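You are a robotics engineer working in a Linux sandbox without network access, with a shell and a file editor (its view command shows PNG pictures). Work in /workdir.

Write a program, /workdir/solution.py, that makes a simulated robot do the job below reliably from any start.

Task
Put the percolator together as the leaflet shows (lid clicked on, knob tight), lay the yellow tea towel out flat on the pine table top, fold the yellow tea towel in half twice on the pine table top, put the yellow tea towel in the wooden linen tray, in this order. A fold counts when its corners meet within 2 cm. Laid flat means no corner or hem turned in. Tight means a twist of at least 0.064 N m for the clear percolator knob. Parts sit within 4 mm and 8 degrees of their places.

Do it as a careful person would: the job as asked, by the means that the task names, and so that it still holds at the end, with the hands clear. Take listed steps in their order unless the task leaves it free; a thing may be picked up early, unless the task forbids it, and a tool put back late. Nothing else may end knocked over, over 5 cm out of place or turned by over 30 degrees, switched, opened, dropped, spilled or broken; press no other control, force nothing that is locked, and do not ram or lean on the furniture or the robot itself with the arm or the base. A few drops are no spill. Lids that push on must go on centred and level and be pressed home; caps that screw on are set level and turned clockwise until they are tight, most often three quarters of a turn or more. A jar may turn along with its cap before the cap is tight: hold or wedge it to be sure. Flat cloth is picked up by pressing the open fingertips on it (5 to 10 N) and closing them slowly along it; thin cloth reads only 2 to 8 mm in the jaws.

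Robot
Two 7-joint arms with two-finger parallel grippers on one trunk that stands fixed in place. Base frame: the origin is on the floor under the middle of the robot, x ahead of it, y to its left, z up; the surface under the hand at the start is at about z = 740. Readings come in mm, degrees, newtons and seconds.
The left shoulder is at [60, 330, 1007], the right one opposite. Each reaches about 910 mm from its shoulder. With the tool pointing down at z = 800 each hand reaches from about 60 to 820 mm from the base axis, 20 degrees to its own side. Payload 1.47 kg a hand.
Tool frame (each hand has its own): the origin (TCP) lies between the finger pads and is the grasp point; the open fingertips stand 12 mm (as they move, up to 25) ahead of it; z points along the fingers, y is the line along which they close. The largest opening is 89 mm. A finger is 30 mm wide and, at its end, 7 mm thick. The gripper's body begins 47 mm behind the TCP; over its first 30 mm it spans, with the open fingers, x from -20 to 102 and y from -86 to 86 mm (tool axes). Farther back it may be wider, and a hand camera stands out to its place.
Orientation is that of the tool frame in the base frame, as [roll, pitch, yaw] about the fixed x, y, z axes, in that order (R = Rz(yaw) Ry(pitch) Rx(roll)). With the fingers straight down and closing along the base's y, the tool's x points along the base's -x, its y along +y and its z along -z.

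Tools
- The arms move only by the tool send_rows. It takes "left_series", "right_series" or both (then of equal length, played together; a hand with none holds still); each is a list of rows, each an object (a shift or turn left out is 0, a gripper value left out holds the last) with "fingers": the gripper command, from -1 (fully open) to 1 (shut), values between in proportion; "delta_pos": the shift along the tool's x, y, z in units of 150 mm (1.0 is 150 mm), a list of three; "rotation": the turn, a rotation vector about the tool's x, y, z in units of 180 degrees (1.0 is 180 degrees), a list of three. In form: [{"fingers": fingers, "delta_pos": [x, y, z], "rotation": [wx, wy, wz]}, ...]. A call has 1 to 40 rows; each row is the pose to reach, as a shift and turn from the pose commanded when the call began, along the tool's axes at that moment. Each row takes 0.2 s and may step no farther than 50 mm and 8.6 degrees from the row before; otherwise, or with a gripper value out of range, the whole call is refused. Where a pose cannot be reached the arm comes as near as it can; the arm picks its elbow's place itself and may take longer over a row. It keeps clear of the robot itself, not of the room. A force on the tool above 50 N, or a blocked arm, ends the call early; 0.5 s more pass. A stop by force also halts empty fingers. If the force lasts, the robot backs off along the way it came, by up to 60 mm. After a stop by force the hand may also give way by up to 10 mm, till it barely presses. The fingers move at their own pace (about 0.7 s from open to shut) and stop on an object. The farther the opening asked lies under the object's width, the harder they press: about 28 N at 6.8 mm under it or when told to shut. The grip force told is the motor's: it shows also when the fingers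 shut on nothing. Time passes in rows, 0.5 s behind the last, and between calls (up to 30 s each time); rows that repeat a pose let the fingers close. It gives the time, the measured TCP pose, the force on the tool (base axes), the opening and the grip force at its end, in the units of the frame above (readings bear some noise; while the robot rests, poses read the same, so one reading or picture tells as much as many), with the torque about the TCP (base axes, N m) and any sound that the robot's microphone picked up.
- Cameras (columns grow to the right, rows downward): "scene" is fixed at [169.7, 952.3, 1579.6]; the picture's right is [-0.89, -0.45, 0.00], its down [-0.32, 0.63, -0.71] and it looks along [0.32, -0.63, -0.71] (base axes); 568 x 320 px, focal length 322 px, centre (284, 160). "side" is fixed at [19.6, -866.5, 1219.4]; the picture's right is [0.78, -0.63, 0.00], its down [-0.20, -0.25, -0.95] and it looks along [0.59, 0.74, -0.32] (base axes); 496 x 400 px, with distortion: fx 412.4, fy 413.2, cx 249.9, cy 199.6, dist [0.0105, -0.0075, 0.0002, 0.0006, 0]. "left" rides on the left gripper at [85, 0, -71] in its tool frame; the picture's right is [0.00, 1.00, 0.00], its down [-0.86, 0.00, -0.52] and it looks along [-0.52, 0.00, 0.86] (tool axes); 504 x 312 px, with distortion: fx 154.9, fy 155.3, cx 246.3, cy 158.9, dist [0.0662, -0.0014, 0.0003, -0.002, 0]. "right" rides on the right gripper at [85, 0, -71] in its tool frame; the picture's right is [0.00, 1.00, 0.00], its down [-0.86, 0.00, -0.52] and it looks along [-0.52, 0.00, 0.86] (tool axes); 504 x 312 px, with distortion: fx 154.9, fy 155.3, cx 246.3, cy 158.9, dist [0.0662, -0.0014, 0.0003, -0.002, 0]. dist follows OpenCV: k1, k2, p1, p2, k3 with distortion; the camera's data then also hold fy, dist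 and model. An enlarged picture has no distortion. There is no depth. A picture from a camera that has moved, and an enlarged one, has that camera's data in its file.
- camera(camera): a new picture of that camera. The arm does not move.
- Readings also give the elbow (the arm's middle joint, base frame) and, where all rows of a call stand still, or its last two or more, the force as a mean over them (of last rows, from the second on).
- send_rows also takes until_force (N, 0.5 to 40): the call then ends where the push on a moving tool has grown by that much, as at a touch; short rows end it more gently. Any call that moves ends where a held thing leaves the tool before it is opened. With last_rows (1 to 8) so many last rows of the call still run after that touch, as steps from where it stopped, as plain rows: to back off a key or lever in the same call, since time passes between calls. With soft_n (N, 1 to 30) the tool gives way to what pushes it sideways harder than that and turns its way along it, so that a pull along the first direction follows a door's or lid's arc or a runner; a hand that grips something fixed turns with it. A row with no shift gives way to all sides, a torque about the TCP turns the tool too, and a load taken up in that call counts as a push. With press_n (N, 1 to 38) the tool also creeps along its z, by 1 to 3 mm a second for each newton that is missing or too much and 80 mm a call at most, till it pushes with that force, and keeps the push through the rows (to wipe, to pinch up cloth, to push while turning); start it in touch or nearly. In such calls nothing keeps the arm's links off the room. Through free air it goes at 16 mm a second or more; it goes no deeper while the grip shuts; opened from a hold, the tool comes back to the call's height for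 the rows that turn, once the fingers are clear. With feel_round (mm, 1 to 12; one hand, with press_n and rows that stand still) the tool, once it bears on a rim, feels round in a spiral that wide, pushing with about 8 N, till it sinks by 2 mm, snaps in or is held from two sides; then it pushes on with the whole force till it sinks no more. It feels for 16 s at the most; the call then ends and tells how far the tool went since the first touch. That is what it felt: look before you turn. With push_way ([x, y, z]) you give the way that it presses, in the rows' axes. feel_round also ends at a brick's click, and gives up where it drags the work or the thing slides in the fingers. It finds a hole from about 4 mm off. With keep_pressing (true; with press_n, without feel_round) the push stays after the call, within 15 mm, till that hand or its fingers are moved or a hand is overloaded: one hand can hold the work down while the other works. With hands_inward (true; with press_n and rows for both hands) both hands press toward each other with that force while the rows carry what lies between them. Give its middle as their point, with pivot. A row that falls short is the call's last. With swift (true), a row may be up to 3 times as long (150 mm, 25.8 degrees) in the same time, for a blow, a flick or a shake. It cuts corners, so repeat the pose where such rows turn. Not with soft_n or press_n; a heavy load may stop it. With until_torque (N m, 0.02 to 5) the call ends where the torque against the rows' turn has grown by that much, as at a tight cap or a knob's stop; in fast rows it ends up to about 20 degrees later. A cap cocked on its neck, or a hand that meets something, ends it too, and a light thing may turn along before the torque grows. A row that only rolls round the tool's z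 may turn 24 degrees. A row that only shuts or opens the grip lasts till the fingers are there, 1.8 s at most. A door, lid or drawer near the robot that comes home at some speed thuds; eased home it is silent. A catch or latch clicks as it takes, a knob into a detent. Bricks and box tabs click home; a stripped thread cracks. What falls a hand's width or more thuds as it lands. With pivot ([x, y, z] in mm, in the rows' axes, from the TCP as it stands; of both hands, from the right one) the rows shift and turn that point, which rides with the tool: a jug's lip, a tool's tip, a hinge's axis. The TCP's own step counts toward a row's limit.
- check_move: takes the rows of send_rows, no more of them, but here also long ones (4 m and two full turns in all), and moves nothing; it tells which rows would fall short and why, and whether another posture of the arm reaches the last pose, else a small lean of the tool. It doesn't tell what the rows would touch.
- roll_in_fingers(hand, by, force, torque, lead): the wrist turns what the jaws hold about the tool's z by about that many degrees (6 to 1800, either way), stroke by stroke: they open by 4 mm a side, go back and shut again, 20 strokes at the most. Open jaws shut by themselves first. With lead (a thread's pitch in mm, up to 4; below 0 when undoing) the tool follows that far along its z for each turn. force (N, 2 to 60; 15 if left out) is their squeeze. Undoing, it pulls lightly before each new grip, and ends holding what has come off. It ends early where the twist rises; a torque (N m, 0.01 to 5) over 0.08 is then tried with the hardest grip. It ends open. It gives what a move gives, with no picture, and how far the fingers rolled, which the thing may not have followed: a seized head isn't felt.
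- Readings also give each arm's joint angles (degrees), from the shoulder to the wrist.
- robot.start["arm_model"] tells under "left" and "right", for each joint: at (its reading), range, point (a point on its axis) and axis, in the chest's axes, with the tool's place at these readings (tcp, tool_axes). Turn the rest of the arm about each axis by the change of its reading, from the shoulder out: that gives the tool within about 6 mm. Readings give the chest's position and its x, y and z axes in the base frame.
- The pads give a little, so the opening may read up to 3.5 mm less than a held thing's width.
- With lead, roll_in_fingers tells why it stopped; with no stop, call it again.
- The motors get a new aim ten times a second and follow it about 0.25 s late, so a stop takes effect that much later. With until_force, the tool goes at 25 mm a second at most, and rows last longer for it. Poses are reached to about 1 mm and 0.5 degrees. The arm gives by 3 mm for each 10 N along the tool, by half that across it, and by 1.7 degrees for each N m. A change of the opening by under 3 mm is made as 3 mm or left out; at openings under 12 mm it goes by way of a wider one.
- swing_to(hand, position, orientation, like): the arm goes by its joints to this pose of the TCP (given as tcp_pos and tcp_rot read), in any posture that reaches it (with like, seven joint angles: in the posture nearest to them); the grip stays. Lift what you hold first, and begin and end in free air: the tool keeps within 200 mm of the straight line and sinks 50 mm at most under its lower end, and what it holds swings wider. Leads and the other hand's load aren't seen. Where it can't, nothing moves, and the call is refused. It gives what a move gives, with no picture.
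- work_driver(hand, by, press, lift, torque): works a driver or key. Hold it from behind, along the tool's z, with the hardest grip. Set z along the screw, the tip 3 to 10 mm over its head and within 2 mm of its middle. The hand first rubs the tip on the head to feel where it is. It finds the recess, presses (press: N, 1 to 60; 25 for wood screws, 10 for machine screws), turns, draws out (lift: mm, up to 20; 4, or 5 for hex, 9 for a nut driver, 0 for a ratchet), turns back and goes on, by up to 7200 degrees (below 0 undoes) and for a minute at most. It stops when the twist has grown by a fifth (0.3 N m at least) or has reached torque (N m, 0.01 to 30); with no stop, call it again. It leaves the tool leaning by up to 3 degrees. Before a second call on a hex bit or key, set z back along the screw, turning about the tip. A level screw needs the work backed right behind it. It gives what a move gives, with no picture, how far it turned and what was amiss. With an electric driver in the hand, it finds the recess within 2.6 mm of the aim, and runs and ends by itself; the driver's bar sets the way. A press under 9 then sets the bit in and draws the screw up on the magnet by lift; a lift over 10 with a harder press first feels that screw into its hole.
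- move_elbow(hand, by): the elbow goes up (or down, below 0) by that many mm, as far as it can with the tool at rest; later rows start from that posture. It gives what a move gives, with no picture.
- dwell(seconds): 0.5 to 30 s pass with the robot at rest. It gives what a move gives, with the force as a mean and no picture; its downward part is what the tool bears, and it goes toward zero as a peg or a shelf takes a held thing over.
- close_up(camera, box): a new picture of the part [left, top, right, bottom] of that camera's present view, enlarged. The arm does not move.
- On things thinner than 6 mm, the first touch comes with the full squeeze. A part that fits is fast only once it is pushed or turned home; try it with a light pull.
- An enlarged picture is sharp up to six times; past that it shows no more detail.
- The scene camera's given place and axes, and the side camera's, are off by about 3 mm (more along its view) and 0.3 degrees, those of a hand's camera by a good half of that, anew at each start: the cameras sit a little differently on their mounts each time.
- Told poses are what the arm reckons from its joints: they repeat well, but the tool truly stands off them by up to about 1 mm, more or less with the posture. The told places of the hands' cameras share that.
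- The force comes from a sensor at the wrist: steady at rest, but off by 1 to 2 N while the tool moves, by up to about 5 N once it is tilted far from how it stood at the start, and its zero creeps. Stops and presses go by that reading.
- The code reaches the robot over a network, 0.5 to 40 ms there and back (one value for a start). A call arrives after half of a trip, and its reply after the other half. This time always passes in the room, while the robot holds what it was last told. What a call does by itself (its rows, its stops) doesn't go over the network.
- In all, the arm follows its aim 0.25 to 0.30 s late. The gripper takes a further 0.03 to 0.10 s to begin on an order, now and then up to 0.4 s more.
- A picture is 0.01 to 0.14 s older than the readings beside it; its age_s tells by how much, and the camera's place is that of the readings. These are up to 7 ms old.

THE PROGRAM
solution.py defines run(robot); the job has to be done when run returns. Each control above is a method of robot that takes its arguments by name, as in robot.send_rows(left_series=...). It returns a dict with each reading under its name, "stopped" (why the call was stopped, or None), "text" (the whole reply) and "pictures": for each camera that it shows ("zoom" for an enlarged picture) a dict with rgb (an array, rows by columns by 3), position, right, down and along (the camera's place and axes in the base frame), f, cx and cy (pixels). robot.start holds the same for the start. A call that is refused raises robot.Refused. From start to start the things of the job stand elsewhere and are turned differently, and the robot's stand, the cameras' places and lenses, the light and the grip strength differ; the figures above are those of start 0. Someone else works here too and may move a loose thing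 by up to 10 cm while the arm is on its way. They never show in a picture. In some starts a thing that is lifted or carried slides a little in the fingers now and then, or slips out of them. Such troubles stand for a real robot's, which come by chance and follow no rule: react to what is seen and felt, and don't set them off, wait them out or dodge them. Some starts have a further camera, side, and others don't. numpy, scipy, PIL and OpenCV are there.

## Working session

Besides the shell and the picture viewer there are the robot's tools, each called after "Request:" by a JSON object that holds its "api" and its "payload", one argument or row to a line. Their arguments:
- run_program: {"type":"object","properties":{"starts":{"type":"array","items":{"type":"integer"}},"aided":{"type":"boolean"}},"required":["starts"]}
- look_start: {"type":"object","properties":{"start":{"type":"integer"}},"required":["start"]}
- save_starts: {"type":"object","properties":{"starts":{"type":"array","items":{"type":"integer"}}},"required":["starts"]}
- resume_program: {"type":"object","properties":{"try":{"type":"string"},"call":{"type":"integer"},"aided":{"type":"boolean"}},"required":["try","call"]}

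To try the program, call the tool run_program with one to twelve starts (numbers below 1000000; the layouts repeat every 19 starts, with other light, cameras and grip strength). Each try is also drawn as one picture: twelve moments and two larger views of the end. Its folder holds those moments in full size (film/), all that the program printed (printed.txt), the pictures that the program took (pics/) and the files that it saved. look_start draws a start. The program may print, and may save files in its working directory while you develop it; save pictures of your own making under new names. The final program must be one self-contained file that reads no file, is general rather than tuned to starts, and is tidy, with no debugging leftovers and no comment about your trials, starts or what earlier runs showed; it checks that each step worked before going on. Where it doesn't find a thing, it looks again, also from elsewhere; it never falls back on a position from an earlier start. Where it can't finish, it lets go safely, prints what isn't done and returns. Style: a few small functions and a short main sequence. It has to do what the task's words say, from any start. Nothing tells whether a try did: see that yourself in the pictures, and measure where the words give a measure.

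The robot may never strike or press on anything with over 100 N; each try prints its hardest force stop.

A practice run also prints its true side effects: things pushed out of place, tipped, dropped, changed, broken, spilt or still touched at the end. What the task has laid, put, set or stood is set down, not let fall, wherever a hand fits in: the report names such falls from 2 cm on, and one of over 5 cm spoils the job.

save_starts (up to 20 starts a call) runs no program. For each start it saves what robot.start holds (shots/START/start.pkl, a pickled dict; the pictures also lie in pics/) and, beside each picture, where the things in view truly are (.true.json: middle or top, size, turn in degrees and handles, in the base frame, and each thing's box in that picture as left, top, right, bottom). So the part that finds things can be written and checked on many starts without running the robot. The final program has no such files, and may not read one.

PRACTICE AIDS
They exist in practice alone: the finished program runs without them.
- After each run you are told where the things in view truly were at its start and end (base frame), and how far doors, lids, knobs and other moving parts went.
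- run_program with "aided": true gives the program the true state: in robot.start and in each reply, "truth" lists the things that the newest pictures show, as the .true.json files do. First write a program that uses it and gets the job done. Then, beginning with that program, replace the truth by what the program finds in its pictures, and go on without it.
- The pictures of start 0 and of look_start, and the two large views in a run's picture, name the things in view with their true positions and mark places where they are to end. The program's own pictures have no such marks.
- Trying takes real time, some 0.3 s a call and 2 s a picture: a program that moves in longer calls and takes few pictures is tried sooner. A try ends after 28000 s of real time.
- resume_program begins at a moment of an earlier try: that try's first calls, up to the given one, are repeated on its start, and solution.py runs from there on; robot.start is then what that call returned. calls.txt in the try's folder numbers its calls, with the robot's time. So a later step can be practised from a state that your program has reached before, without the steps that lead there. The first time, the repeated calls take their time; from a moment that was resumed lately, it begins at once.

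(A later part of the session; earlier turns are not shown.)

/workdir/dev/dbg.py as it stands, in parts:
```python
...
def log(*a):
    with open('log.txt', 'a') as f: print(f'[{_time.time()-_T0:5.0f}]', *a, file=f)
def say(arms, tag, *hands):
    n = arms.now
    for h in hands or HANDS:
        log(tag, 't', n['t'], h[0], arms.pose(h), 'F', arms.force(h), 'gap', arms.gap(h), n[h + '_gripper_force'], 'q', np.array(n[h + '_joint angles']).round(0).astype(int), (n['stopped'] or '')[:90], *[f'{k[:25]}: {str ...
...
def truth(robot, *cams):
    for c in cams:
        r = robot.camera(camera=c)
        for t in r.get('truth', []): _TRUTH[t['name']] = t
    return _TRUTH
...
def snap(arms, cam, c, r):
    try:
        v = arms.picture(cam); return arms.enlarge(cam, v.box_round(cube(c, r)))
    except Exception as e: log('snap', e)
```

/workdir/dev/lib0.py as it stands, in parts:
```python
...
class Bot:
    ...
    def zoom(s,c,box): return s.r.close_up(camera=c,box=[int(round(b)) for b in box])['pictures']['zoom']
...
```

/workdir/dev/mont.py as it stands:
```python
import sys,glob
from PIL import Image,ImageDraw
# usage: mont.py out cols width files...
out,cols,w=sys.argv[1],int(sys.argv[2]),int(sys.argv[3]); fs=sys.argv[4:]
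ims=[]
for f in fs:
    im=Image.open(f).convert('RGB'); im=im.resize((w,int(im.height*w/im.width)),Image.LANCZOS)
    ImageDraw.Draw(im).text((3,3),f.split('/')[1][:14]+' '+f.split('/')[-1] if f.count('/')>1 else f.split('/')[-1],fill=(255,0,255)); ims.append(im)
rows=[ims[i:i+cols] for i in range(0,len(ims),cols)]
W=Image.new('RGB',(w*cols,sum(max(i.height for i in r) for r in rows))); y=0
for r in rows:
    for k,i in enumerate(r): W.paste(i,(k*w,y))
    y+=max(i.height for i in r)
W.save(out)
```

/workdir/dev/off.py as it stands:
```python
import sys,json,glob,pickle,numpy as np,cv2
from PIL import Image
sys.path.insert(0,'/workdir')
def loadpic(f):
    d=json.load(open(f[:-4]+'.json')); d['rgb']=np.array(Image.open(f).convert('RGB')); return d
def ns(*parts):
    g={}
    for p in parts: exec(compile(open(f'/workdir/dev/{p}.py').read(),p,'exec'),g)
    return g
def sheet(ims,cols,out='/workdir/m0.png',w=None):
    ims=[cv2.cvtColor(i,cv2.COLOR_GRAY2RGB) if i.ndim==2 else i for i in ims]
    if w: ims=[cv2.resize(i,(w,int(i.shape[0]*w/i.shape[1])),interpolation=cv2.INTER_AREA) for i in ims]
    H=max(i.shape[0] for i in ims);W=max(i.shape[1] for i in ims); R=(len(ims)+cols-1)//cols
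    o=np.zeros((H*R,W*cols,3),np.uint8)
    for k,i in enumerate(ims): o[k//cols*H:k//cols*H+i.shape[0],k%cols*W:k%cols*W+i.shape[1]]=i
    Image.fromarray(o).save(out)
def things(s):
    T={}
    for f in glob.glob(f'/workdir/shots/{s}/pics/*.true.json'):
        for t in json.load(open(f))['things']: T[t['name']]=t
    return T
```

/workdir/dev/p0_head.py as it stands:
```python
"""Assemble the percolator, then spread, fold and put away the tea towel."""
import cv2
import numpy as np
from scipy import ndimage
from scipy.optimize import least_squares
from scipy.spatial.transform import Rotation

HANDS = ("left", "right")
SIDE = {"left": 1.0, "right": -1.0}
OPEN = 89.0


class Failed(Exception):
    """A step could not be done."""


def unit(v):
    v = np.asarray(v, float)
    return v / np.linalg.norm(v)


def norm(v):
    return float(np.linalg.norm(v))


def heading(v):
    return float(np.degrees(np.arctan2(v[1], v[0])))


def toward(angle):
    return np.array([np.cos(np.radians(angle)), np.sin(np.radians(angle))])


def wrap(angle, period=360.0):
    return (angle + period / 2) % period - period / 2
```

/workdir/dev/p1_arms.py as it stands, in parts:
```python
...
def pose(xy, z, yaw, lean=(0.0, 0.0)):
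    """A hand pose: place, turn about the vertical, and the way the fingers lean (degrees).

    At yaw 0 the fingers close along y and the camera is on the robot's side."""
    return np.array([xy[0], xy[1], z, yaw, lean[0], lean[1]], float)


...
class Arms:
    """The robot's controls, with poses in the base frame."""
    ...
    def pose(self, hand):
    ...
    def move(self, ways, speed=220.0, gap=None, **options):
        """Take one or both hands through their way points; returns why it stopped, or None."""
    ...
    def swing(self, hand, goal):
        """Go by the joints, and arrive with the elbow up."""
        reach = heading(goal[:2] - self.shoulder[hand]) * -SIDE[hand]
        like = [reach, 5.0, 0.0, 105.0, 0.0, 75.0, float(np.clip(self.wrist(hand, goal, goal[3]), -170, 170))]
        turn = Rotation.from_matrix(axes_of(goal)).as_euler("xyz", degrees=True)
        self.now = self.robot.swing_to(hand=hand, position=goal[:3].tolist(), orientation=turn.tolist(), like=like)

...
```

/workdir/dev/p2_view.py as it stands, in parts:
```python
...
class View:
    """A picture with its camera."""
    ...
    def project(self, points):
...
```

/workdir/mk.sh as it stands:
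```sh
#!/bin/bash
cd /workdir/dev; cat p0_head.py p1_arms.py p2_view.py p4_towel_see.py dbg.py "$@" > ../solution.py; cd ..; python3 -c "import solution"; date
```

View /workdir/start0/pics/000_scene.png

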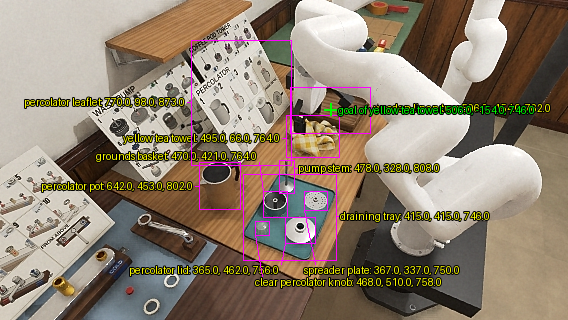

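```bash
cd /workdir && ls runs/002_start2/pics runs/003_start0/pics | grep png; cat dev/e1.py dev/e2.py; cat truth_all.txt | head -30
```

```text
000_left.png
000_right.png
000_scene.png
000_side.png
001_zoom.png
002_zoom.png
003_zoom.png
004_zoom.png
005_zoom.png
006_zoom.png
007_zoom.png
008_zoom.png
009_zoom.png
010_zoom.png
011_zoom.png
012_zoom.png
013_zoom.png
014_zoom.png
000_left.png
000_right.png
000_scene.png
000_side.png
002_right.png
003_zoom.png
004_zoom.png
006_left.png
007_zoom.png
010_right.png
011_zoom.png
016_side.png
017_side.png
018_zoom.png
019_scene.png
020_zoom.png
def run(robot):
    b=Bot(robot); T=truth(robot.start)
    L=np.array(T['percolator leaflet']['centre']); P=np.array(T['percolator pot']['centre']); C=np.array(T['yellow tea towel']['centre'])
    t0=time.time()
    r=b.go(right=([L[0]-200,L[1],1000],down(0,25)),left=([P[0]-20,P[1],1000],down(0,-31)))
    print(r['text'],r.keys(),r['pictures'].keys(),time.time()-t0)
    p=b.cam('right')
    for dy in (-100,100):
        b.zoom_at('right',L+[0,dy,0],300,p)
    b.go(left=([P[0]+35,P[1],960],down(0,-31)))
    p=b.cam('left'); print(p['position'])
    b.zoom_at('left',[P[0],P[1],744],140,p)
    b.go(left=([400,400,1100],down()),right=([C[0],C[1],960],down()))
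    b.zoom_at('right',C,260)
    b.go(right=([C[0],C[1],775],down(),60))
    b.say('down','right')
    b.grip('right',0); b.say('shut','right')
    t0=time.time()
    b.go(right=([C[0]-50,C[1],1150],down()),step=25); b.say('up','right'); print(time.time()-t0)
    r=robot.camera(camera='side'); print(truth(r).get('yellow tea towel'))
    b.zoom_at('side',[C[0]-50,C[1],980],450)
    b.zoom_at('scene',[C[0]-50,C[1],980],450)
def run(robot):
    b=Bot(robot); T=truth(robot.start); t0=time.time()
    tw=T['yellow tea towel']; C=np.array(tw['centre']); K=np.array(tw['own_corners'][2])
    d=C-K; d[2]=0; d/=np.linalg.norm(d); G=K+d*15
    b.go(left=([400,450,1100],down()),right=([C[0],C[1],960],down()))
    b.zoom_at('right',C,260)
    b.go(right=([G[0],G[1],790],down(),30))
    b.go(right=([G[0],G[1],750],down(),30),step=10,kw=dict(until_force=4))
    b.say('down','right')
    b.last=robot.send_rows(right_series=[{'fingers':fing(g)} for g in (30,30,24,18,12,6,0,0,0)],press_n=7); b.say('shut','right'); print(time.time()-t0)
    b.go(right=([G[0],G[1],800],down()),step=25); b.say('up','right'); print(time.time()-t0)
    b.zoom_at('right',b.pos('right'),100)
    b.go(right=([430,C[1],1300],down()),step=40); b.say('up','right'); print(time.time()-t0)
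    for i in range(3):
        robot.dwell(seconds=1)
        r=robot.camera(camera='side'); print(truth(r).get('yellow tea towel'))
    b.zoom_at('side',[430,C[1],1050],650)
    b.go(left=([430,C[1]+330,1050],down(-90,60)))
    b.say('l','left')
    b.cam('left')
    print(time.time()-t0)
===== 0 ['scene', 'right', 'left', 'side'] [409.9, 342.2, 1068.1] [-180.0, 0.0, -180.0] [460.9, -37.5, 1031.0] [180.0, 0.0, -180.0] [0.1, -0.1, 1007.0] [ 169.7  952.3 1579.6] 322.0 (320, 568, 3) 154.9 (312, 504, 3)
   percolator pot {'centre': [642.0, 453.0, 802.0], 'size': [145.0, 92.0, 125.0], 'yaw': -110.0, 'foot_top_z': [740.0, 865.0]}
   pump stem {'centre': [478.0, 328.0, 808.0], 'size': [50.0, 50.0, 128.0], 'yaw': -87.0, 'foot_top_z': [744.0, 872.0]}
   grounds basket {'centre': [470.0, 421.0, 764.0], 'size': [73.0, 73.0, 40.0], 'yaw': -87.0, 'foot_top_z': [744.0, 784.0]}
   spreader plate {'centre': [367.0, 337.0, 750.0], 'size': [75.0, 75.0, 12.0], 'yaw': -87.0, 'foot_top_z': [744.0, 756.0]}
   percolator lid {'centre': [365.0, 462.0, 756.0], 'size': [90.0, 90.0, 25.0], 'yaw': -87.0, 'foot_top_z': [744.0, 769.0]}
   clear percolator knob {'centre': [468.0, 510.0, 758.0], 'size': [41.0, 41.0, 29.0], 'yaw': -87.0, 'foot_top_z': [744.0, 773.0]}
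   yellow tea towel {'centre': [495.0, 66.0, 764.0], 'top_z': 828.0, 'own_corners': [[411.0, -12.0, 741.0], [472.0, 118.0, 741.0], [432.0, 136.0, 741.0], [576.0, -43.0, 741.0]], 'lies_open': 0.21}
   pine table top {'top': [670.0, 98.0, 740.0], 'size': [995.0, 810.0], 'yaw': 90.0}
   linen box {'top': [506.0, -154.0, 746.0], 'size': [213.0, 273.0], 'yaw': -92.0}
   wooden linen tray {'centre': [506.0, -154.0, 762.0], 'size': [225.0, 285.0, 45.0], 'yaw': -92.0, 'foot_top_z': [740.0, 785.0]}
   draining tray {'centre': [415.0, 415.0, 746.0], 'size': [270.0, 210.0, 12.0], 'yaw': -87.0, 'foot_top_z': [740.0, 752.0]}
   percolator leaflet {'centre': [770.0, 98.0, 873.0], 'size': [420.0, 193.0, 265.0], 'yaw': -90.0, 'foot_top_z': [740.0, 1005.0]}
===== 1 ['scene', 'right', 'left', 'side'] [409.6, 386.7, 1072.5] [-180.0, -0.1, -180.0] [462.2, -23.5, 1062.1] [180.0, 0.1, -179.9] [-0.1, -0.1, 1006.9] [-519.2 1296.5 1976.3] 439.6 (320, 568, 3) 154.9 (312, 504, 3)
   percolator pot {'centre': [595.0, 433.0, 802.0], 'size': [145.0, 92.0, 125.0], 'yaw': -15.0, 'foot_top_z': [740.0, 865.0]}
   pump stem {'centre': [396.0, 311.0, 808.0], 'size': [50.0, 50.0, 128.0], 'yaw': -94.0, 'foot_top_z': [744.0, 872.0]}
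   grounds basket {'centre': [398.0, 404.0, 764.0], 'size': [73.0, 73.0, 40.0], 'yaw': -94.0, 'foot_top_z': [744.0, 784.0]}
   spreader plate {'centre': [287.0, 333.0, 750.0], 'size': [75.0, 75.0, 12.0], 'yaw': -94.0, 'foot_top_z': [744.0, 756.0]}
   percolator lid {'centre': [298.0, 458.0, 756.0], 'size': [90.0, 90.0, 25.0], 'yaw': -94.0, 'foot_top_z': [744.0, 769.0]}
   clear percolator knob {'centre': [407.0, 493.0, 758.0], 'size': [41.0, 41.0, 29.0], 'yaw': -94.0, 'foot_top_z': [744.0, 773.0]}
   yellow tea towel {'centre': [445.0, 68.0, 768.0], 'top_z': 823.0, 'own_corners': [[354.0, 23.0, 741.0], [444.0, 116.0, 741.0], [386.0, 158.0, 741.0], [504.0, -56.0, 741.0]], 'lies_open': 0.21}
   linen box {'top': [448.0, -256.0, 746.0], 'size': [213.0, 273.0], 'yaw': -82.0}
   percolator leaflet {'centre': [660.0, 111.0, 873.0], 'size': [420.0, 193.0, 265.0], 'yaw': -95.0, 'foot_top_z': [740.0, 1005.0]}
   draining tray {'centre': [343.0, 405.0, 746.0], 'size': [270.0, 210.0, 12.0], 'yaw': -94.0, 'foot_top_z': [740.0, 752.0]}
   wooden linen tray {'centre': [448.0, -256.0, 762.0], 'size': [225.0, 285.0, 45.0], 'yaw': -82.0, 'foot_top_z': [740.0, 785.0]}
===== 2 ['scene', 'right', 'left', 'side'] [417.8, 199.1, 1083.2] [-180.0, 0.0, -179.9] [376.7, -107.0, 1118.2] [-180.0, 0.0, -179.9] [0.1, 0.0, 1007.1] [ 112.3 -971.  1497.1] 439.6 (320, 568, 3) 154.9 (312, 504, 3)
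   percolator pot {'centre': [570.0, 303.0, 802.0], 'size': [145.0, 92.0, 125.0], 'yaw': 85.0, 'foot_top_z': [740.0, 865.0]}
   pump stem {'centre': [438.0, 140.0, 808.0], 'size': [50.0, 50.0, 128.0], 'yaw': -85.0, 'foot_top_z': [744.0, 872.0]}
   grounds basket {'centre': [427.0, 232.0, 764.0], 'size': [73.0, 73.0, 40.0], 'yaw': -85.0, 'foot_top_z': [744.0, 784.0]}
   spreader plate {'centre': [327.0, 146.0, 750.0], 'size': [75.0, 75.0, 12.0], 'yaw': -85.0, 'foot_top_z': [744.0, 756.0]}
```

```bash
cd /workdir && python3 dev/mont.py m0.png 3 560 runs/002_start2/pics/00[1-9]_zoom.png && python3 dev/mont.py m1.png 3 560 runs/002_start2/pics/01[0-4]_zoom.png; python3 -c "
import sys; sys.path.insert(0,'dev')
from off import *
for s in range(19):
    T=things(s)
    if 'draining tray' not in T: continue
    D=T['draining tray']; c=np.array(D['centre'][:2]); a=np.radians(D['yaw']+90); R=np.array([[np.cos(a),np.sin(a)],[-np.sin(a),np.cos(a)]])
    print(s,[ (R@(np.array(T[n]['centre'][:2])-c)).round().astype(int).tolist() if n in T else None for n in ['pump stem','grounds basket','spreader plate','percolator lid','clear percolator knob']], T.get('percolator pot',{}).get('centre'),T.get('percolator pot',{}).get('yaw'))
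"
```

```text
0 [[58, -90], [55, 3], [-52, -75], [-47, 50], [58, 92]] [642.0, 453.0, 802.0] -110.0
1 [[59, -90], [55, 3], [-51, -76], [-49, 50], [58, 92]] [595.0, 433.0, 802.0] -15.0
2 [[57, -90], [54, 2], [-53, -75], [-48, 50], [58, 91]] [570.0, 303.0, 802.0] 85.0
3 [[58, -90], [55, 3], [-52, -75], [-48, 50], [59, 92]] [641.0, 378.0, 802.0] 130.0
4 [[57, -90], [55, 3], [-52, -75], [-48, 50], [58, 92]] [597.0, 314.0, 802.0] -53.0
5 [[58, -90], [55, 3], [-53, -75], [-48, 50], [57, 92]] [557.0, 432.0, 802.0] 156.0
6 [[56, -90], [54, 3], [-53, -74], [-48, 51], [59, 92]] [581.0, 331.0, 802.0] 137.0
7 [[57, -90], [55, 3], [-52, -75], [-48, 51], [59, 92]] [583.0, 284.0, 802.0] 156.0
8 [[57, -90], [55, 3], [-52, -75], [-48, 50], [59, 92]] [560.0, 366.0, 802.0] 5.0
9 [[58, -90], [55, 3], [-52, -74], [-47, 50], [58, 92]] [585.0, 344.0, 802.0] 6.0
10 [[58, -90], [55, 3], [-52, -75], [-48, 50], [59, 92]] [586.0, 320.0, 802.0] -130.0
11 [[58, -90], [55, 3], [-52, -76], [-48, 49], [58, 92]] [592.0, 484.0, 802.0] 75.0
12 [[57, -90], [55, 2], [-52, -75], [-48, 50], [58, 91]] [561.0, 339.0, 802.0] -48.0
13 [[58, -89], [55, 4], [-52, -75], [-49, 50], [58, 92]] [539.0, 284.0, 802.0] 103.0
14 [[58, -90], [55, 3], [-51, -75], [-48, 49], [58, 92]] [592.0, 458.0, 802.0] -95.0
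15 [[58, -90], [54, 4], [-52, -76], [-49, 49], [57, 92]] [606.0, 266.0, 802.0] 86.0
16 [[57, -90], [55, 2], [-52, -75], [-47, 50], [58, 91]] [595.0, 311.0, 802.0] -80.0
17 [[57, -90], [55, 3], [-52, -74], [-47, 51], [60, 92]] [551.0, 424.0, 802.0] -40.0
18 [[57, -90], [54, 3], [-52, -75], [-48, 50], [58, 92]] [590.0, 469.0, 802.0] -137.0
```

View /workdir/m0.png

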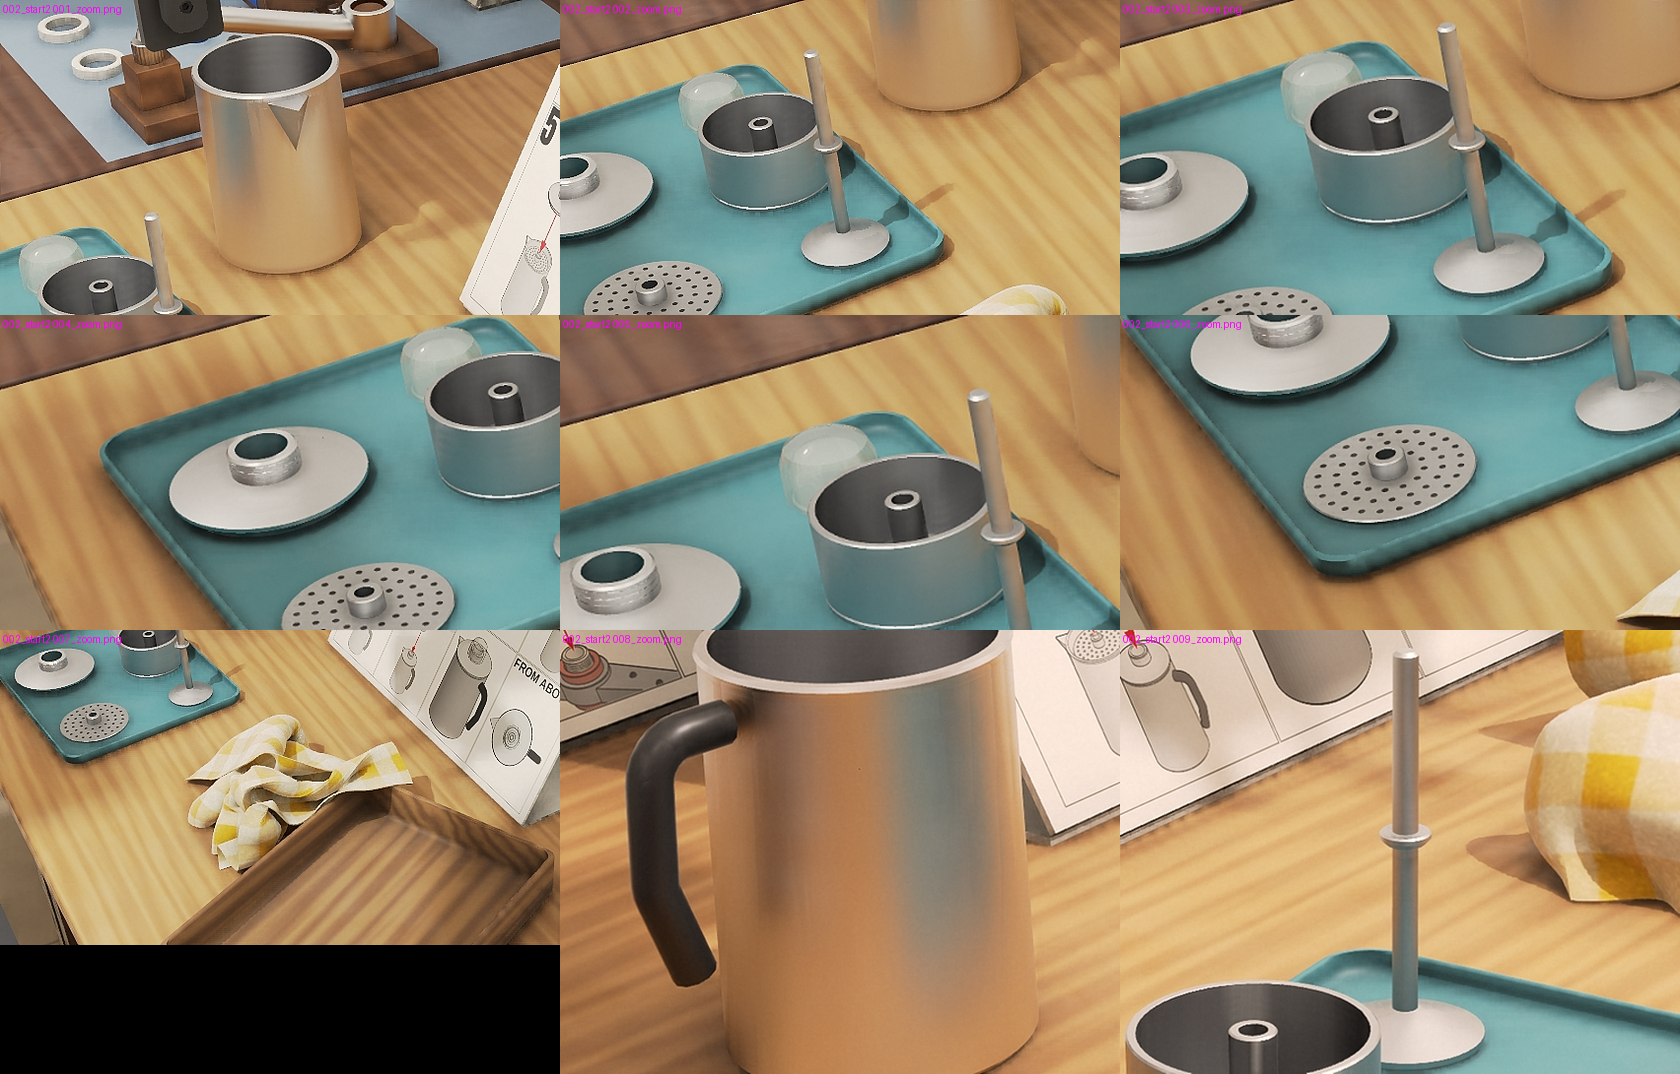

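```bash
cd /workdir && cat runs/002_start2/pics/001_zoom.json; python3 -c "
from PIL import Image
import glob
for f in sorted(glob.glob('runs/003_start0/pics/*zoom.png'))+sorted(glob.glob('runs/006_start0/pics/*zoom.png')): print(f,Image.open(f).size)"
cat > dev/e5.py <<'E'
def over(a, xy, z, yaw, back=75):
    return pose(np.asarray(xy[:2]) + toward(yaw) * back, z, yaw)
def run(robot):
    a = Arms(robot)
    a.swing('right', pose((380, -330), 1080, -45)); a.swing('left', pose((420, 330), 1150, 45))
    T = truth(robot, 'left', 'scene')
    D = np.array(T['draining tray']['centre']); P = np.array(T['percolator pot']['centre'])
    a.move({'left': over(a, (D + P) / 2, 1100, 45, 20)}, gap=OPEN); snap(a, 'left', [*((D + P) / 2)[:2], 760], [230, 200, 0]); T = truth(robot, 'left')
    for n, z, r in (('percolator pot', 865, 70), ('pump stem', 745, 50), ('grounds basket', 780, 55), ('spreader plate', 748, 55), ('percolator lid', 755, 60), ('clear percolator knob', 760, 45)):
        c = T[n]['centre']; log(n, T[n])
        a.move({'left': over(a, c, 950 if 'pot' in n else 905, 45)}); say(a, n, 'left')
        snap(a, 'left', [c[0], c[1], z], [r * .8, r * .8, 0])
        if 'pot' in n:
            a.move({'left': over(a, c, 950, 135)}); snap(a, 'left', [c[0], c[1], z], [r * .8, r * .8, 0])
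E
./mk.sh e5.py
```

```text
{"position": [112.3, -971.0, 1497.1], "right": [0.8377, -0.5461, 0.0], "down": [-0.3177, -0.4874, -0.8133], "along": [0.4441, 0.6814, -0.5818], "f": 2344.5, "cx": 785.3, "cy": 480.0, "age_s": 0.06}runs/003_start0/pics/003_zoom.png (504, 313)
runs/003_start0/pics/004_zoom.png (504, 313)
runs/003_start0/pics/007_zoom.png (504, 313)
runs/003_start0/pics/011_zoom.png (504, 313)
runs/003_start0/pics/018_zoom.png (496, 394)
runs/003_start0/pics/020_zoom.png (568, 320)
runs/006_start0/pics/019_zoom.png (504, 313)
runs/006_start0/pics/031_zoom.png (496, 394)
runs/006_start0/pics/039_zoom.png (504, 313)
runs/006_start0/pics/050_zoom.png (496, 394)
runs/006_start0/pics/055_zoom.png (504, 313)
runs/006_start0/pics/066_zoom.png (496, 394)
runs/006_start0/pics/073_zoom.png (504, 313)
runs/006_start0/pics/084_zoom.png (496, 394)
runs/006_start0/pics/092_zoom.png (504, 313)
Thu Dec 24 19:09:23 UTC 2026
```

Request:
{"api": "run_program", "payload": {
  "starts": [0,2,11,13],
  "aided": true
}}

```text
start 0: the program ran to its end; ended at 22 s after 29 calls; force stops 0; side effects: none; picture: runs/007_start0/film.png
truly, at the start (base frame, mm): percolator pot middle [642.0, 453.0, 802.0], turned -110.0 degrees; pump stem middle [478.0, 328.0, 808.0], turned -87.0 degrees; grounds basket middle [470.0, 421.0, 764.0], turned -87.0 degrees; spreader plate middle [367.0, 337.0, 750.0], turned -87.0 degrees; percolator lid middle [365.0, 462.0, 756.0], turned -87.0 degrees; clear percolator knob middle [468.0, 510.0, 758.0], turned -87.0 degrees; yellow tea towel middle [495.0, 66.0, 764.0], its own corners [[411.0, -12.0, 741.0], [472.0, 118.0, 741.0], [432.0, 136.0, 741.0], [576.0, -43.0, 741.0]], 21% lying open; pine table top top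 [670.0, 98.0, 740.0], turned 90.0 degrees; linen box top [506.0, -154.0, 746.0], turned -92.0 degrees; wooden linen tray middle [506.0, -154.0, 762.0], turned -92.0 degrees; draining tray middle [415.0, 415.0, 746.0], turned -87.0 degrees; percolator leaflet middle [770.0, 98.0, 873.0], turned -90.0 degrees
truly, at the end (base frame, mm): percolator pot middle [642.0, 453.0, 802.0], turned -110.0 degrees; pump stem middle [478.0, 328.0, 808.0], turned -87.0 degrees; grounds basket middle [470.0, 421.0, 764.0], turned -87.0 degrees; spreader plate middle [367.0, 337.0, 750.0], turned -87.0 degrees; percolator lid middle [365.0, 462.0, 756.0], turned -87.0 degrees; clear percolator knob middle [468.0, 510.0, 758.0], turned -87.0 degrees; yellow tea towel middle [495.0, 66.0, 764.0], its own corners [[411.0, -12.0, 741.0], [472.0, 118.0, 741.0], [432.0, 136.0, 741.0], [576.0, -43.0, 741.0]], 21% lying open; pine table top top [670.0, 98.0, 740.0], turned 90.0 degrees; linen box top [506.0, -154.0, 746.0], turned -92.0 degrees; swivel spout middle [700.0, 655.0, 792.0], turned -90.0 degrees; draining tray middle [415.0, 415.0, 746.0], turned -87.0 degrees; spout rest middle [703.0, 655.0, 763.0], turned -90.0 degrees; nylon bearing ring middle [605.0, 755.0, 744.0], turned -90.0 degrees; blue index button middle [685.0, 765.0, 745.0], turned -90.0 degrees; nylon bearing ring middle [605.0, 830.0, 744.0], turned -90.0 degrees; red index button middle [685.0, 825.0, 745.0], turned -90.0 degrees

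start 2: the program ran to its end; ended at 21 s after 29 calls; force stops 0; side effects: none; picture: runs/007_start2/film.png
truly, at the start (base frame, mm): percolator pot middle [570.0, 303.0, 802.0], turned 85.0 degrees; pump stem middle [438.0, 140.0, 808.0], turned -85.0 degrees; grounds basket middle [427.0, 232.0, 764.0], turned -85.0 degrees; spreader plate middle [327.0, 146.0, 750.0], turned -85.0 degrees; percolator lid middle [321.0, 271.0, 756.0], turned -85.0 degrees; clear percolator knob middle [423.0, 321.0, 758.0], turned -85.0 degrees; yellow tea towel middle [436.0, -98.0, 770.0], its own corners [[349.0, -153.0, 741.0], [428.0, -42.0, 741.0], [373.0, -4.0, 741.0], [545.0, -186.0, 781.0]], 19% lying open; pine table top top [620.0, -52.0, 740.0], turned 90.0 degrees; linen box top [427.0, -305.0, 746.0], turned -66.0 degrees; draining tray middle [373.0, 225.0, 746.0], turned -85.0 degrees; wooden linen tray middle [427.0, -305.0, 762.0], turned -66.0 degrees
truly, at the end (base frame, mm): percolator pot middle [570.0, 303.0, 802.0], turned 85.0 degrees; pump stem middle [438.0, 140.0, 808.0], turned -85.0 degrees; grounds basket middle [427.0, 232.0, 764.0], turned -85.0 degrees; spreader plate middle [327.0, 146.0, 750.0], turned -85.0 degrees; percolator lid middle [321.0, 271.0, 756.0], turned -85.0 degrees; clear percolator knob middle [423.0, 321.0, 758.0], turned -85.0 degrees; yellow tea towel middle [436.0, -98.0, 770.0], its own corners [[349.0, -153.0, 741.0], [428.0, -42.0, 741.0], [373.0, -4.0, 741.0], [545.0, -186.0, 781.0]], 19% lying open; pine table top top [620.0, -52.0, 740.0], turned 90.0 degrees; linen box top [427.0, -305.0, 746.0], turned -66.0 degrees; swivel spout middle [650.0, 505.0, 792.0], turned -90.0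 degrees; draining tray middle [373.0, 225.0, 746.0], turned -85.0 degrees; spout rest middle [653.0, 505.0, 763.0], turned -90.0 degrees; nylon bearing ring middle [555.0, 605.0, 744.0], turned -90.0 degrees; blue index button middle [635.0, 615.0, 745.0], turned -90.0 degrees; wooden linen tray middle [427.0, -305.0, 762.0], turned -66.0 degrees; nylon bearing ring middle [555.0, 680.0, 744.0], turned -90.0 degrees

start 11: the program ran to its end; ended at 21 s after 29 calls; force stops 0; side effects: none; picture: runs/007_start11/film.png
truly, at the start (base frame, mm): percolator pot middle [592.0, 484.0, 802.0], turned 75.0 degrees; pump stem middle [421.0, 294.0, 808.0], turned -96.0 degrees; grounds basket middle [428.0, 387.0, 764.0], turned -96.0 degrees; spreader plate middle [313.0, 320.0, 750.0], turned -96.0 degrees; percolator lid middle [330.0, 444.0, 756.0], turned -96.0 degrees; clear percolator knob middle [440.0, 475.0, 758.0], turned -96.0 degrees; yellow tea towel middle [403.0, 50.0, 766.0], its own corners [[327.0, -33.0, 741.0], [378.0, 94.0, 741.0], [346.0, 115.0, 741.0], [518.0, -13.0, 743.0]], 20% lying open; pine table top top [620.0, 98.0, 740.0], turned 90.0 degrees; linen box top [406.0, -227.0, 746.0], turned -90.0 degrees; wooden linen tray middle [406.0, -227.0, 762.0], turned -90.0 degrees; percolator leaflet middle [713.0, 83.0, 873.0], turned -91.0 degrees; draining tray middle [373.0, 390.0, 746.0], turned -96.0 degrees
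truly, at the end (base frame, mm): percolator pot middle [592.0, 484.0, 802.0], turned 75.0 degrees; pump stem middle [421.0, 294.0, 808.0], turned -96.0 degrees; grounds basket middle [428.0, 387.0, 764.0], turned -96.0 degrees; spreader plate middle [313.0, 320.0, 750.0], turned -96.0 degrees; percolator lid middle [330.0, 444.0, 756.0], turned -96.0 degrees; clear percolator knob middle [440.0, 475.0, 758.0], turned -96.0 degrees; yellow tea towel middle [403.0, 50.0, 766.0], its own corners [[327.0, -33.0, 741.0], [378.0, 94.0, 741.0], [346.0, 115.0, 741.0], [518.0, -13.0, 743.0]], 20% lying open; pine table top top [620.0, 98.0, 740.0], turned 90.0 degrees; linen box top [406.0, -227.0, 746.0], turned -90.0 degrees; swivel spout middle [650.0, 655.0, 792.0], turned -90.0 degrees; draining tray middle [373.0, 390.0, 746.0], turned -96.0 degrees; spout rest middle [653.0, 655.0, 763.0], turned -90.0 degrees; nylon bearing ring middle [555.0, 755.0, 744.0], turned -90.0 degrees; blue index button middle [635.0, 765.0, 745.0], turned -90.0 degrees; wooden linen tray middle [406.0, -227.0, 762.0], turned -90.0 degrees; nylon bearing ring middle [555.0, 830.0, 744.0], turned -90.0 degrees

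start 13: the program ran to its end; ended at 19 s after 29 calls; force stops 0; side effects: none; picture: runs/007_start13/film.png
truly, at the start (base frame, mm): percolator pot middle [539.0, 284.0, 802.0], turned 103.0 degrees; pump stem middle [396.0, 270.0, 808.0], turned -95.0 degrees; grounds basket middle [401.0, 363.0, 764.0], turned -95.0 degrees; spreader plate middle [288.0, 294.0, 750.0], turned -95.0 degrees; percolator lid middle [302.0, 418.0, 756.0], turned -95.0 degrees; clear percolator knob middle [412.0, 451.0, 758.0], turned -95.0 degrees; yellow tea towel middle [446.0, 49.0, 768.0], its own corners [[354.0, -13.0, 741.0], [435.0, 108.0, 741.0], [387.0, 149.0, 741.0], [505.0, -71.0, 741.0]], 21% lying open; pine table top top [620.0, 48.0, 740.0], turned 90.0 degrees; linen box top [421.0, -290.0, 746.0], turned -97.0 degrees; wooden linen tray middle [421.0, -290.0, 762.0], turned -97.0 degrees; percolator leaflet middle [720.0, 48.0, 873.0], turned -90.0 degrees; draining tray middle [346.0, 364.0, 746.0], turned -95.0 degrees
truly, at the end (base frame, mm): percolator pot middle [539.0, 284.0, 802.0], turned 103.0 degrees; pump stem middle [396.0, 270.0, 808.0], turned -95.0 degrees; grounds basket middle [401.0, 363.0, 764.0], turned -95.0 degrees; spreader plate middle [288.0, 294.0, 750.0], turned -95.0 degrees; percolator lid middle [302.0, 418.0, 756.0], turned -95.0 degrees; clear percolator knob middle [412.0, 451.0, 758.0], turned -95.0 degrees; yellow tea towel middle [446.0, 49.0, 768.0], its own corners [[354.0, -13.0, 741.0], [435.0, 108.0, 741.0], [387.0, 149.0, 741.0], [505.0, -71.0, 741.0]], 21% lying open; pine table top top [620.0, 48.0, 740.0], turned 90.0 degrees; linen box top [421.0, -290.0, 746.0], turned -97.0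 degrees; swivel spout middle [650.0, 605.0, 792.0], turned -90.0 degrees; draining tray middle [346.0, 364.0, 746.0], turned -95.0 degrees; spout rest middle [653.0, 605.0, 763.0], turned -90.0 degrees; nylon bearing ring middle [555.0, 705.0, 744.0], turned -90.0 degrees; blue index button middle [635.0, 715.0, 745.0], turned -90.0 degrees; nylon bearing ring middle [555.0, 780.0, 744.0], turned -90.0 degrees; wooden linen tray middle [421.0, -290.0, 762.0], turned -97.0 degrees
```

```bash
cd /workdir && python3 dev/mont.py m0.png 4 504 runs/007_start0/pics/*zoom.png runs/007_start13/pics/*zoom.png; cut -c1-170 runs/007_start13/log.txt | grep ' t '
```

```text
[    9] percolator pot t 6.2 l [592.  337.5 949.7  44.9  -0.1   0.1] F [0.3 0.3 0.7] gap 88.9 0.1 q [   2   13   -3  104    1   63 -136] 
[   17] pump stem t 12.3 l [449.3 322.7 905.1  44.9   0.1  -0.2] F [ 0.2  0.  -0.1] gap 88.9 0.1 q [  11  -11  -10  139   -2   51 -132] 
[   19] grounds basket t 13.6 l [453.4 416.2 904.7  45.1   0.   -0.3] F [0.3 0.2 0.2] gap 88.9 0.1 q [   6   -8  -18  137   -3   52 -145] 
[   21] spreader plate t 14.8 l [340.9 346.  904.4  45.1   0.4   0.6] F [ 0.5  0.3 -0.1] gap 88.9 0.0 q [   6  -35   -9  159   -7   56 -132] 
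[   24] percolator lid t 16.9 l [355.6 470.9 904.4  44.9  -0.4  -0.1] F [ 0.2 -0.1  0. ] gap 88.9 0.1 q [   0  -25  -25  150  -13   54 -150] 
[   27] clear percolator knob t 19.0 l [463.6 504.9 905.   45.   -0.1   0.1] F [ 0.2 -0.1  0. ] gap 88.9 0.1 q [   5   -1  -29  129   -1   52 -158] 
```

View /workdir/m0.png

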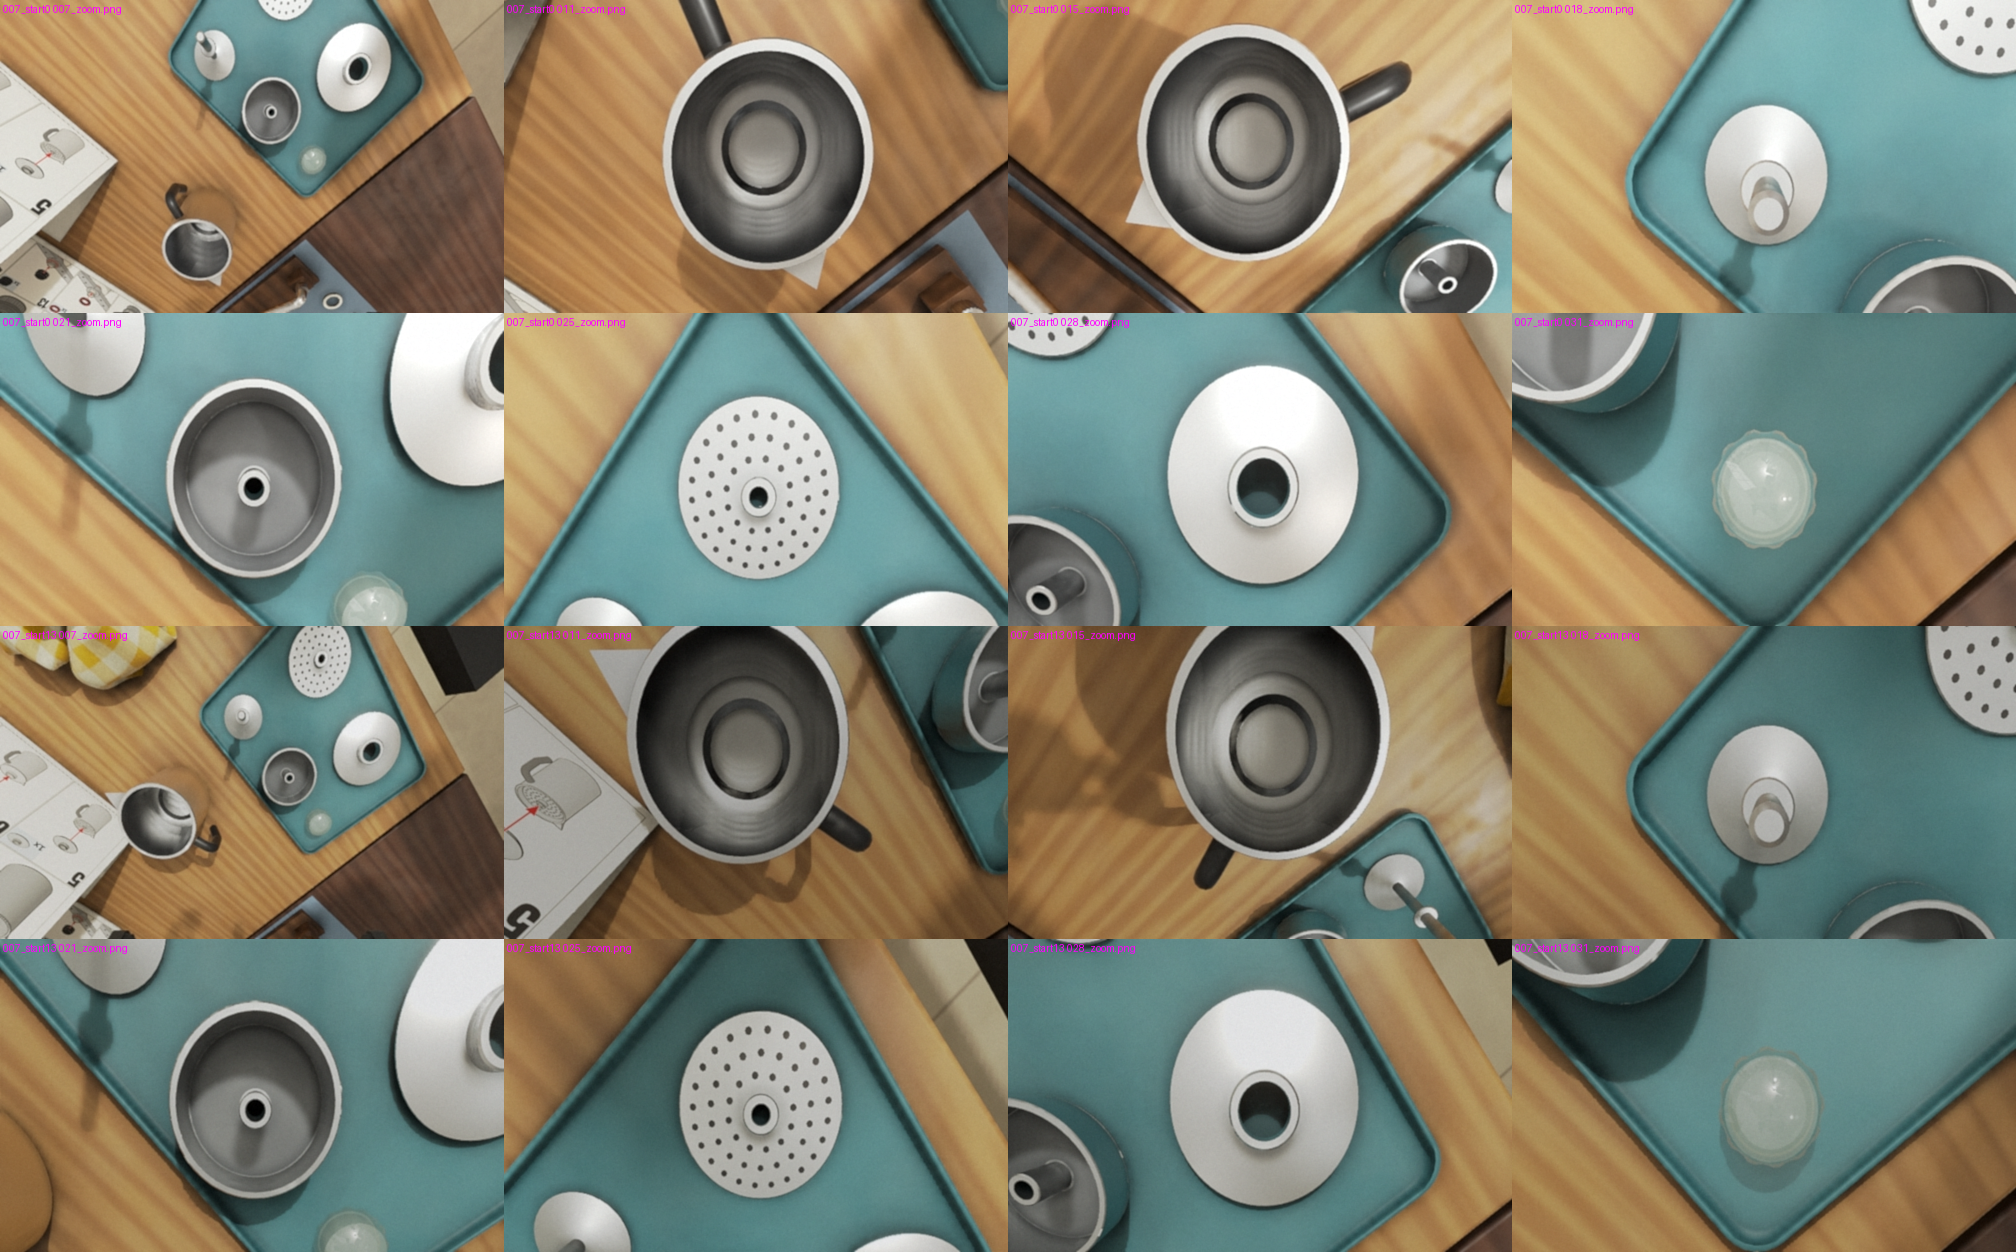

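```bash
cd /workdir && cat > dev/t1.py <<'E'
from off import *
g=ns('p0_head','p1_arms','p2_view'); globals().update(g)
from scipy.optimize import minimize
np.set_printoptions(precision=2,suppress=True,linewidth=200)
def prof(v,c,z,rs):
    a=np.linspace(0,2*np.pi,72,endpoint=False)
    P=np.stack([c[0]+rs[:,None]*np.cos(a),c[1]+rs[:,None]*np.sin(a),np.full((len(rs),72),z)],-1)
    im=v.rgb.min(-1).astype(np.float32)
    return cv2.remap(im,v.project(P).astype(np.float32),None,cv2.INTER_LINEAR,borderMode=cv2.BORDER_REPLICATE)
def centre(v,c,z,r):
    def f(c,w): 
        p=prof(v,c,z,np.array([r-w,r+w])); return -np.abs(np.mean(np.tanh((p[0]-p[1])/60)))
    best=min(((f(c+[i,j],1.2),i,j) for i in range(-20,21) for j in range(-20,21)))
    c=c+best[1:]
    for _ in range(4):
        rs=np.arange(r-2,r+2,0.05); p=prof(v,c,z,rs); d=ndimage.gaussian_filter1d(p,4,axis=0,order=1); d*=np.sign(d.sum()); e=rs[d.argmax(0)]
        a=np.linspace(0,2*np.pi,72,endpoint=False)
        s=least_squares(lambda x:x[0]*np.cos(a)+x[1]*np.sin(a)+x[2]-e,[0,0,r],loss='soft_l1',f_scale=.2); c=c+s.x[:2]
    return c,s.x[2],np.median(abs(s.fun))
for s in (0,2,11,13):
    T=things(s); fs=sorted(glob.glob(f'/workdir/runs/007_start{s}/pics/*zoom.png'))
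    for n,k,rings in (('percolator pot',1,[(865,46),(865,42),(748,26)]),('percolator pot',2,[(865,46),(865,42)]),('pump stem',3,[(745,25),(872,3.5),(818,8)]),('grounds basket',4,[(784,36.5),(784,33),(784,6.5),(784,4.3)]),('spreader plate',5,[(746,37.5),(756,7.5),(756,4.3)]),('percolator lid',6,[(752,45),(769,15),(769,11.5)]),('clear percolator knob',7,[(760,19.5)])):
        if n not in T: continue
        v=View(loadpic(fs[k])); c=np.array(T[n]['centre'][:2]); out=[]
        for z,r in rings:
            c2,rr,e=centre(v,c,z,r); out.append(f'z{z} r{rr:.2f} d{c2-T[n]["centre"][:2]} e{e:.2f}')
        print(s,n[-6:],' | '.join(out))
E
cd dev && python3 t1.py
```

```text
0 or pot z865 r44.88 d[3.54 9.49] e0.07 | z865 r41.26 d[3.47 9.46] e0.04 | z748 r25.63 d[3.8  9.65] e0.18
0 or pot z865 r44.72 d[2.2  8.07] e0.07 | z865 r41.12 d[2.23 8.02] e0.03
0 p stem z745 r25.48 d[-0.38  0.25] e0.03 | z872 r2.88 d[-0.46  0.18] e0.02 | z818 r8.16 d[-11.48   2.48] e0.76
0 basket z784 r36.47 d[0.05 0.16] e0.03 | z784 r33.79 d[-0.05  0.17] e0.04 | z784 r6.60 d[-0.06  0.19] e0.05 | z784 r4.21 d[-0.06  0.17] e0.01
0  plate z746 r37.39 d[0.02 0.47] e0.03 | z756 r7.10 d[2.86 2.07] e0.55 | z756 r4.18 d[0.06 0.47] e0.04
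0 or lid z752 r45.51 d[-0.52  0.71] e0.04 | z769 r15.15 d[-0.56  0.64] e0.05 | z769 r11.84 d[-0.54  0.69] e0.04
0 r knob z760 r19.63 d[0.2  0.04] e0.42
2 or pot z865 r45.81 d[ -1.23 -11.39] e0.90 | z865 r40.57 d[-1.39 -8.9 ] e0.12 | z748 r25.36 d[-1.36 -8.32] e0.09
2 or pot z865 r45.46 d[ -3.22 -12.84] e0.60 | z865 r41.53 d[-7.93 -9.74] e0.88
2 p stem z745 r25.10 d[-0.92  0.23] e0.05 | z872 r2.81 d[-0.97 -0.06] e0.01 | z818 r7.77 d[-12.15   0.2 ] e0.61
2 basket z784 r35.80 d[-0.47  0.58] e0.05 | z784 r33.23 d[-0.58  0.6 ] e0.03 | z784 r6.45 d[-0.58  0.61] e0.05 | z784 r4.23 d[-0.6   0.62] e0.03
2  plate z746 r36.89 d[-1.05  0.06] e0.04 | z756 r7.35 d[-1.03  0.06] e0.04 | z756 r4.22 d[-1.03  0.05] e0.03
2 or lid z752 r44.83 d[-0.85  0.6 ] e0.03 | z769 r14.95 d[-0.83  0.52] e0.04 | z769 r11.73 d[-0.82  0.54] e0.03
2 r knob z760 r18.64 d[-0.57 -0.27] e0.32
11 or pot z865 r45.17 d[ -4.7  -11.74] e0.71 | z865 r40.44 d[ -3.07 -11.06] e0.03 | z748 r25.45 d[ -3.16 -11.31] e0.15
11 or pot z865 r45.30 d[  0.23 -13.2 ] e0.67 | z865 r40.47 d[ -0.05 -11.44] e0.04
11 p stem z745 r25.13 d[ 0.   -1.89] e0.03 | z872 r3.66 d[-6.09  2.31] e0.44 | z818 r7.88 d[-10.65  -8.04] e0.60
11 basket z784 r35.90 d[-0.71 -1.72] e0.05 | z784 r33.26 d[-0.83 -1.65] e0.04 | z784 r6.61 d[-0.89 -1.8 ] e0.11 | z784 r4.12 d[-0.79 -1.63] e0.02
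11  plate z746 r36.89 d[ 0.03 -1.97] e0.04 | z756 r7.08 d[2.85 0.02] e0.47 | z756 r4.12 d[ 0.11 -1.89] e0.03
11 or lid z752 r44.82 d[-0.26 -1.84] e0.03 | z769 r14.91 d[-0.21 -1.77] e0.03 | z769 r11.65 d[-0.2  -1.73] e0.05
11 r knob z760 r18.72 d[-1.37 -0.9 ] e0.41
13 or pot z865 r44.59 d[  0.06 -10.66] e0.16 | z865 r40.80 d[ -0.   -10.31] e0.05 | z748 r25.43 d[ 0.71 -9.75] e0.18
13 or pot z865 r44.60 d[  2.12 -11.46] e0.21 | z865 r40.76 d[  1.82 -11.02] e0.04
13 p stem z745 r25.30 d[-2.34 -0.82] e0.05 | z872 r2.84 d[-2.5  -1.31] e0.01 | z818 r8.27 d[-13.13  -5.91] e0.60
13 basket z784 r36.09 d[-2.17 -0.5 ] e0.06 | z784 r33.44 d[-2.28 -0.52] e0.03 | z784 r6.55 d[-2.24 -0.55] e0.05 | z784 r4.17 d[-2.27 -0.53] e0.02
13  plate z746 r37.24 d[-2.97 -1.08] e0.03 | z756 r7.39 d[-2.93 -1.06] e0.04 | z756 r4.15 d[-2.97 -1.07] e0.05
13 or lid z752 r45.21 d[-1.83 -0.55] e0.06 | z769 r15.07 d[-1.86 -0.64] e0.03 | z769 r11.74 d[-1.88 -0.62] e0.04
13 r knob z760 r18.51 d[-1.98 -0.59] e0.31
```

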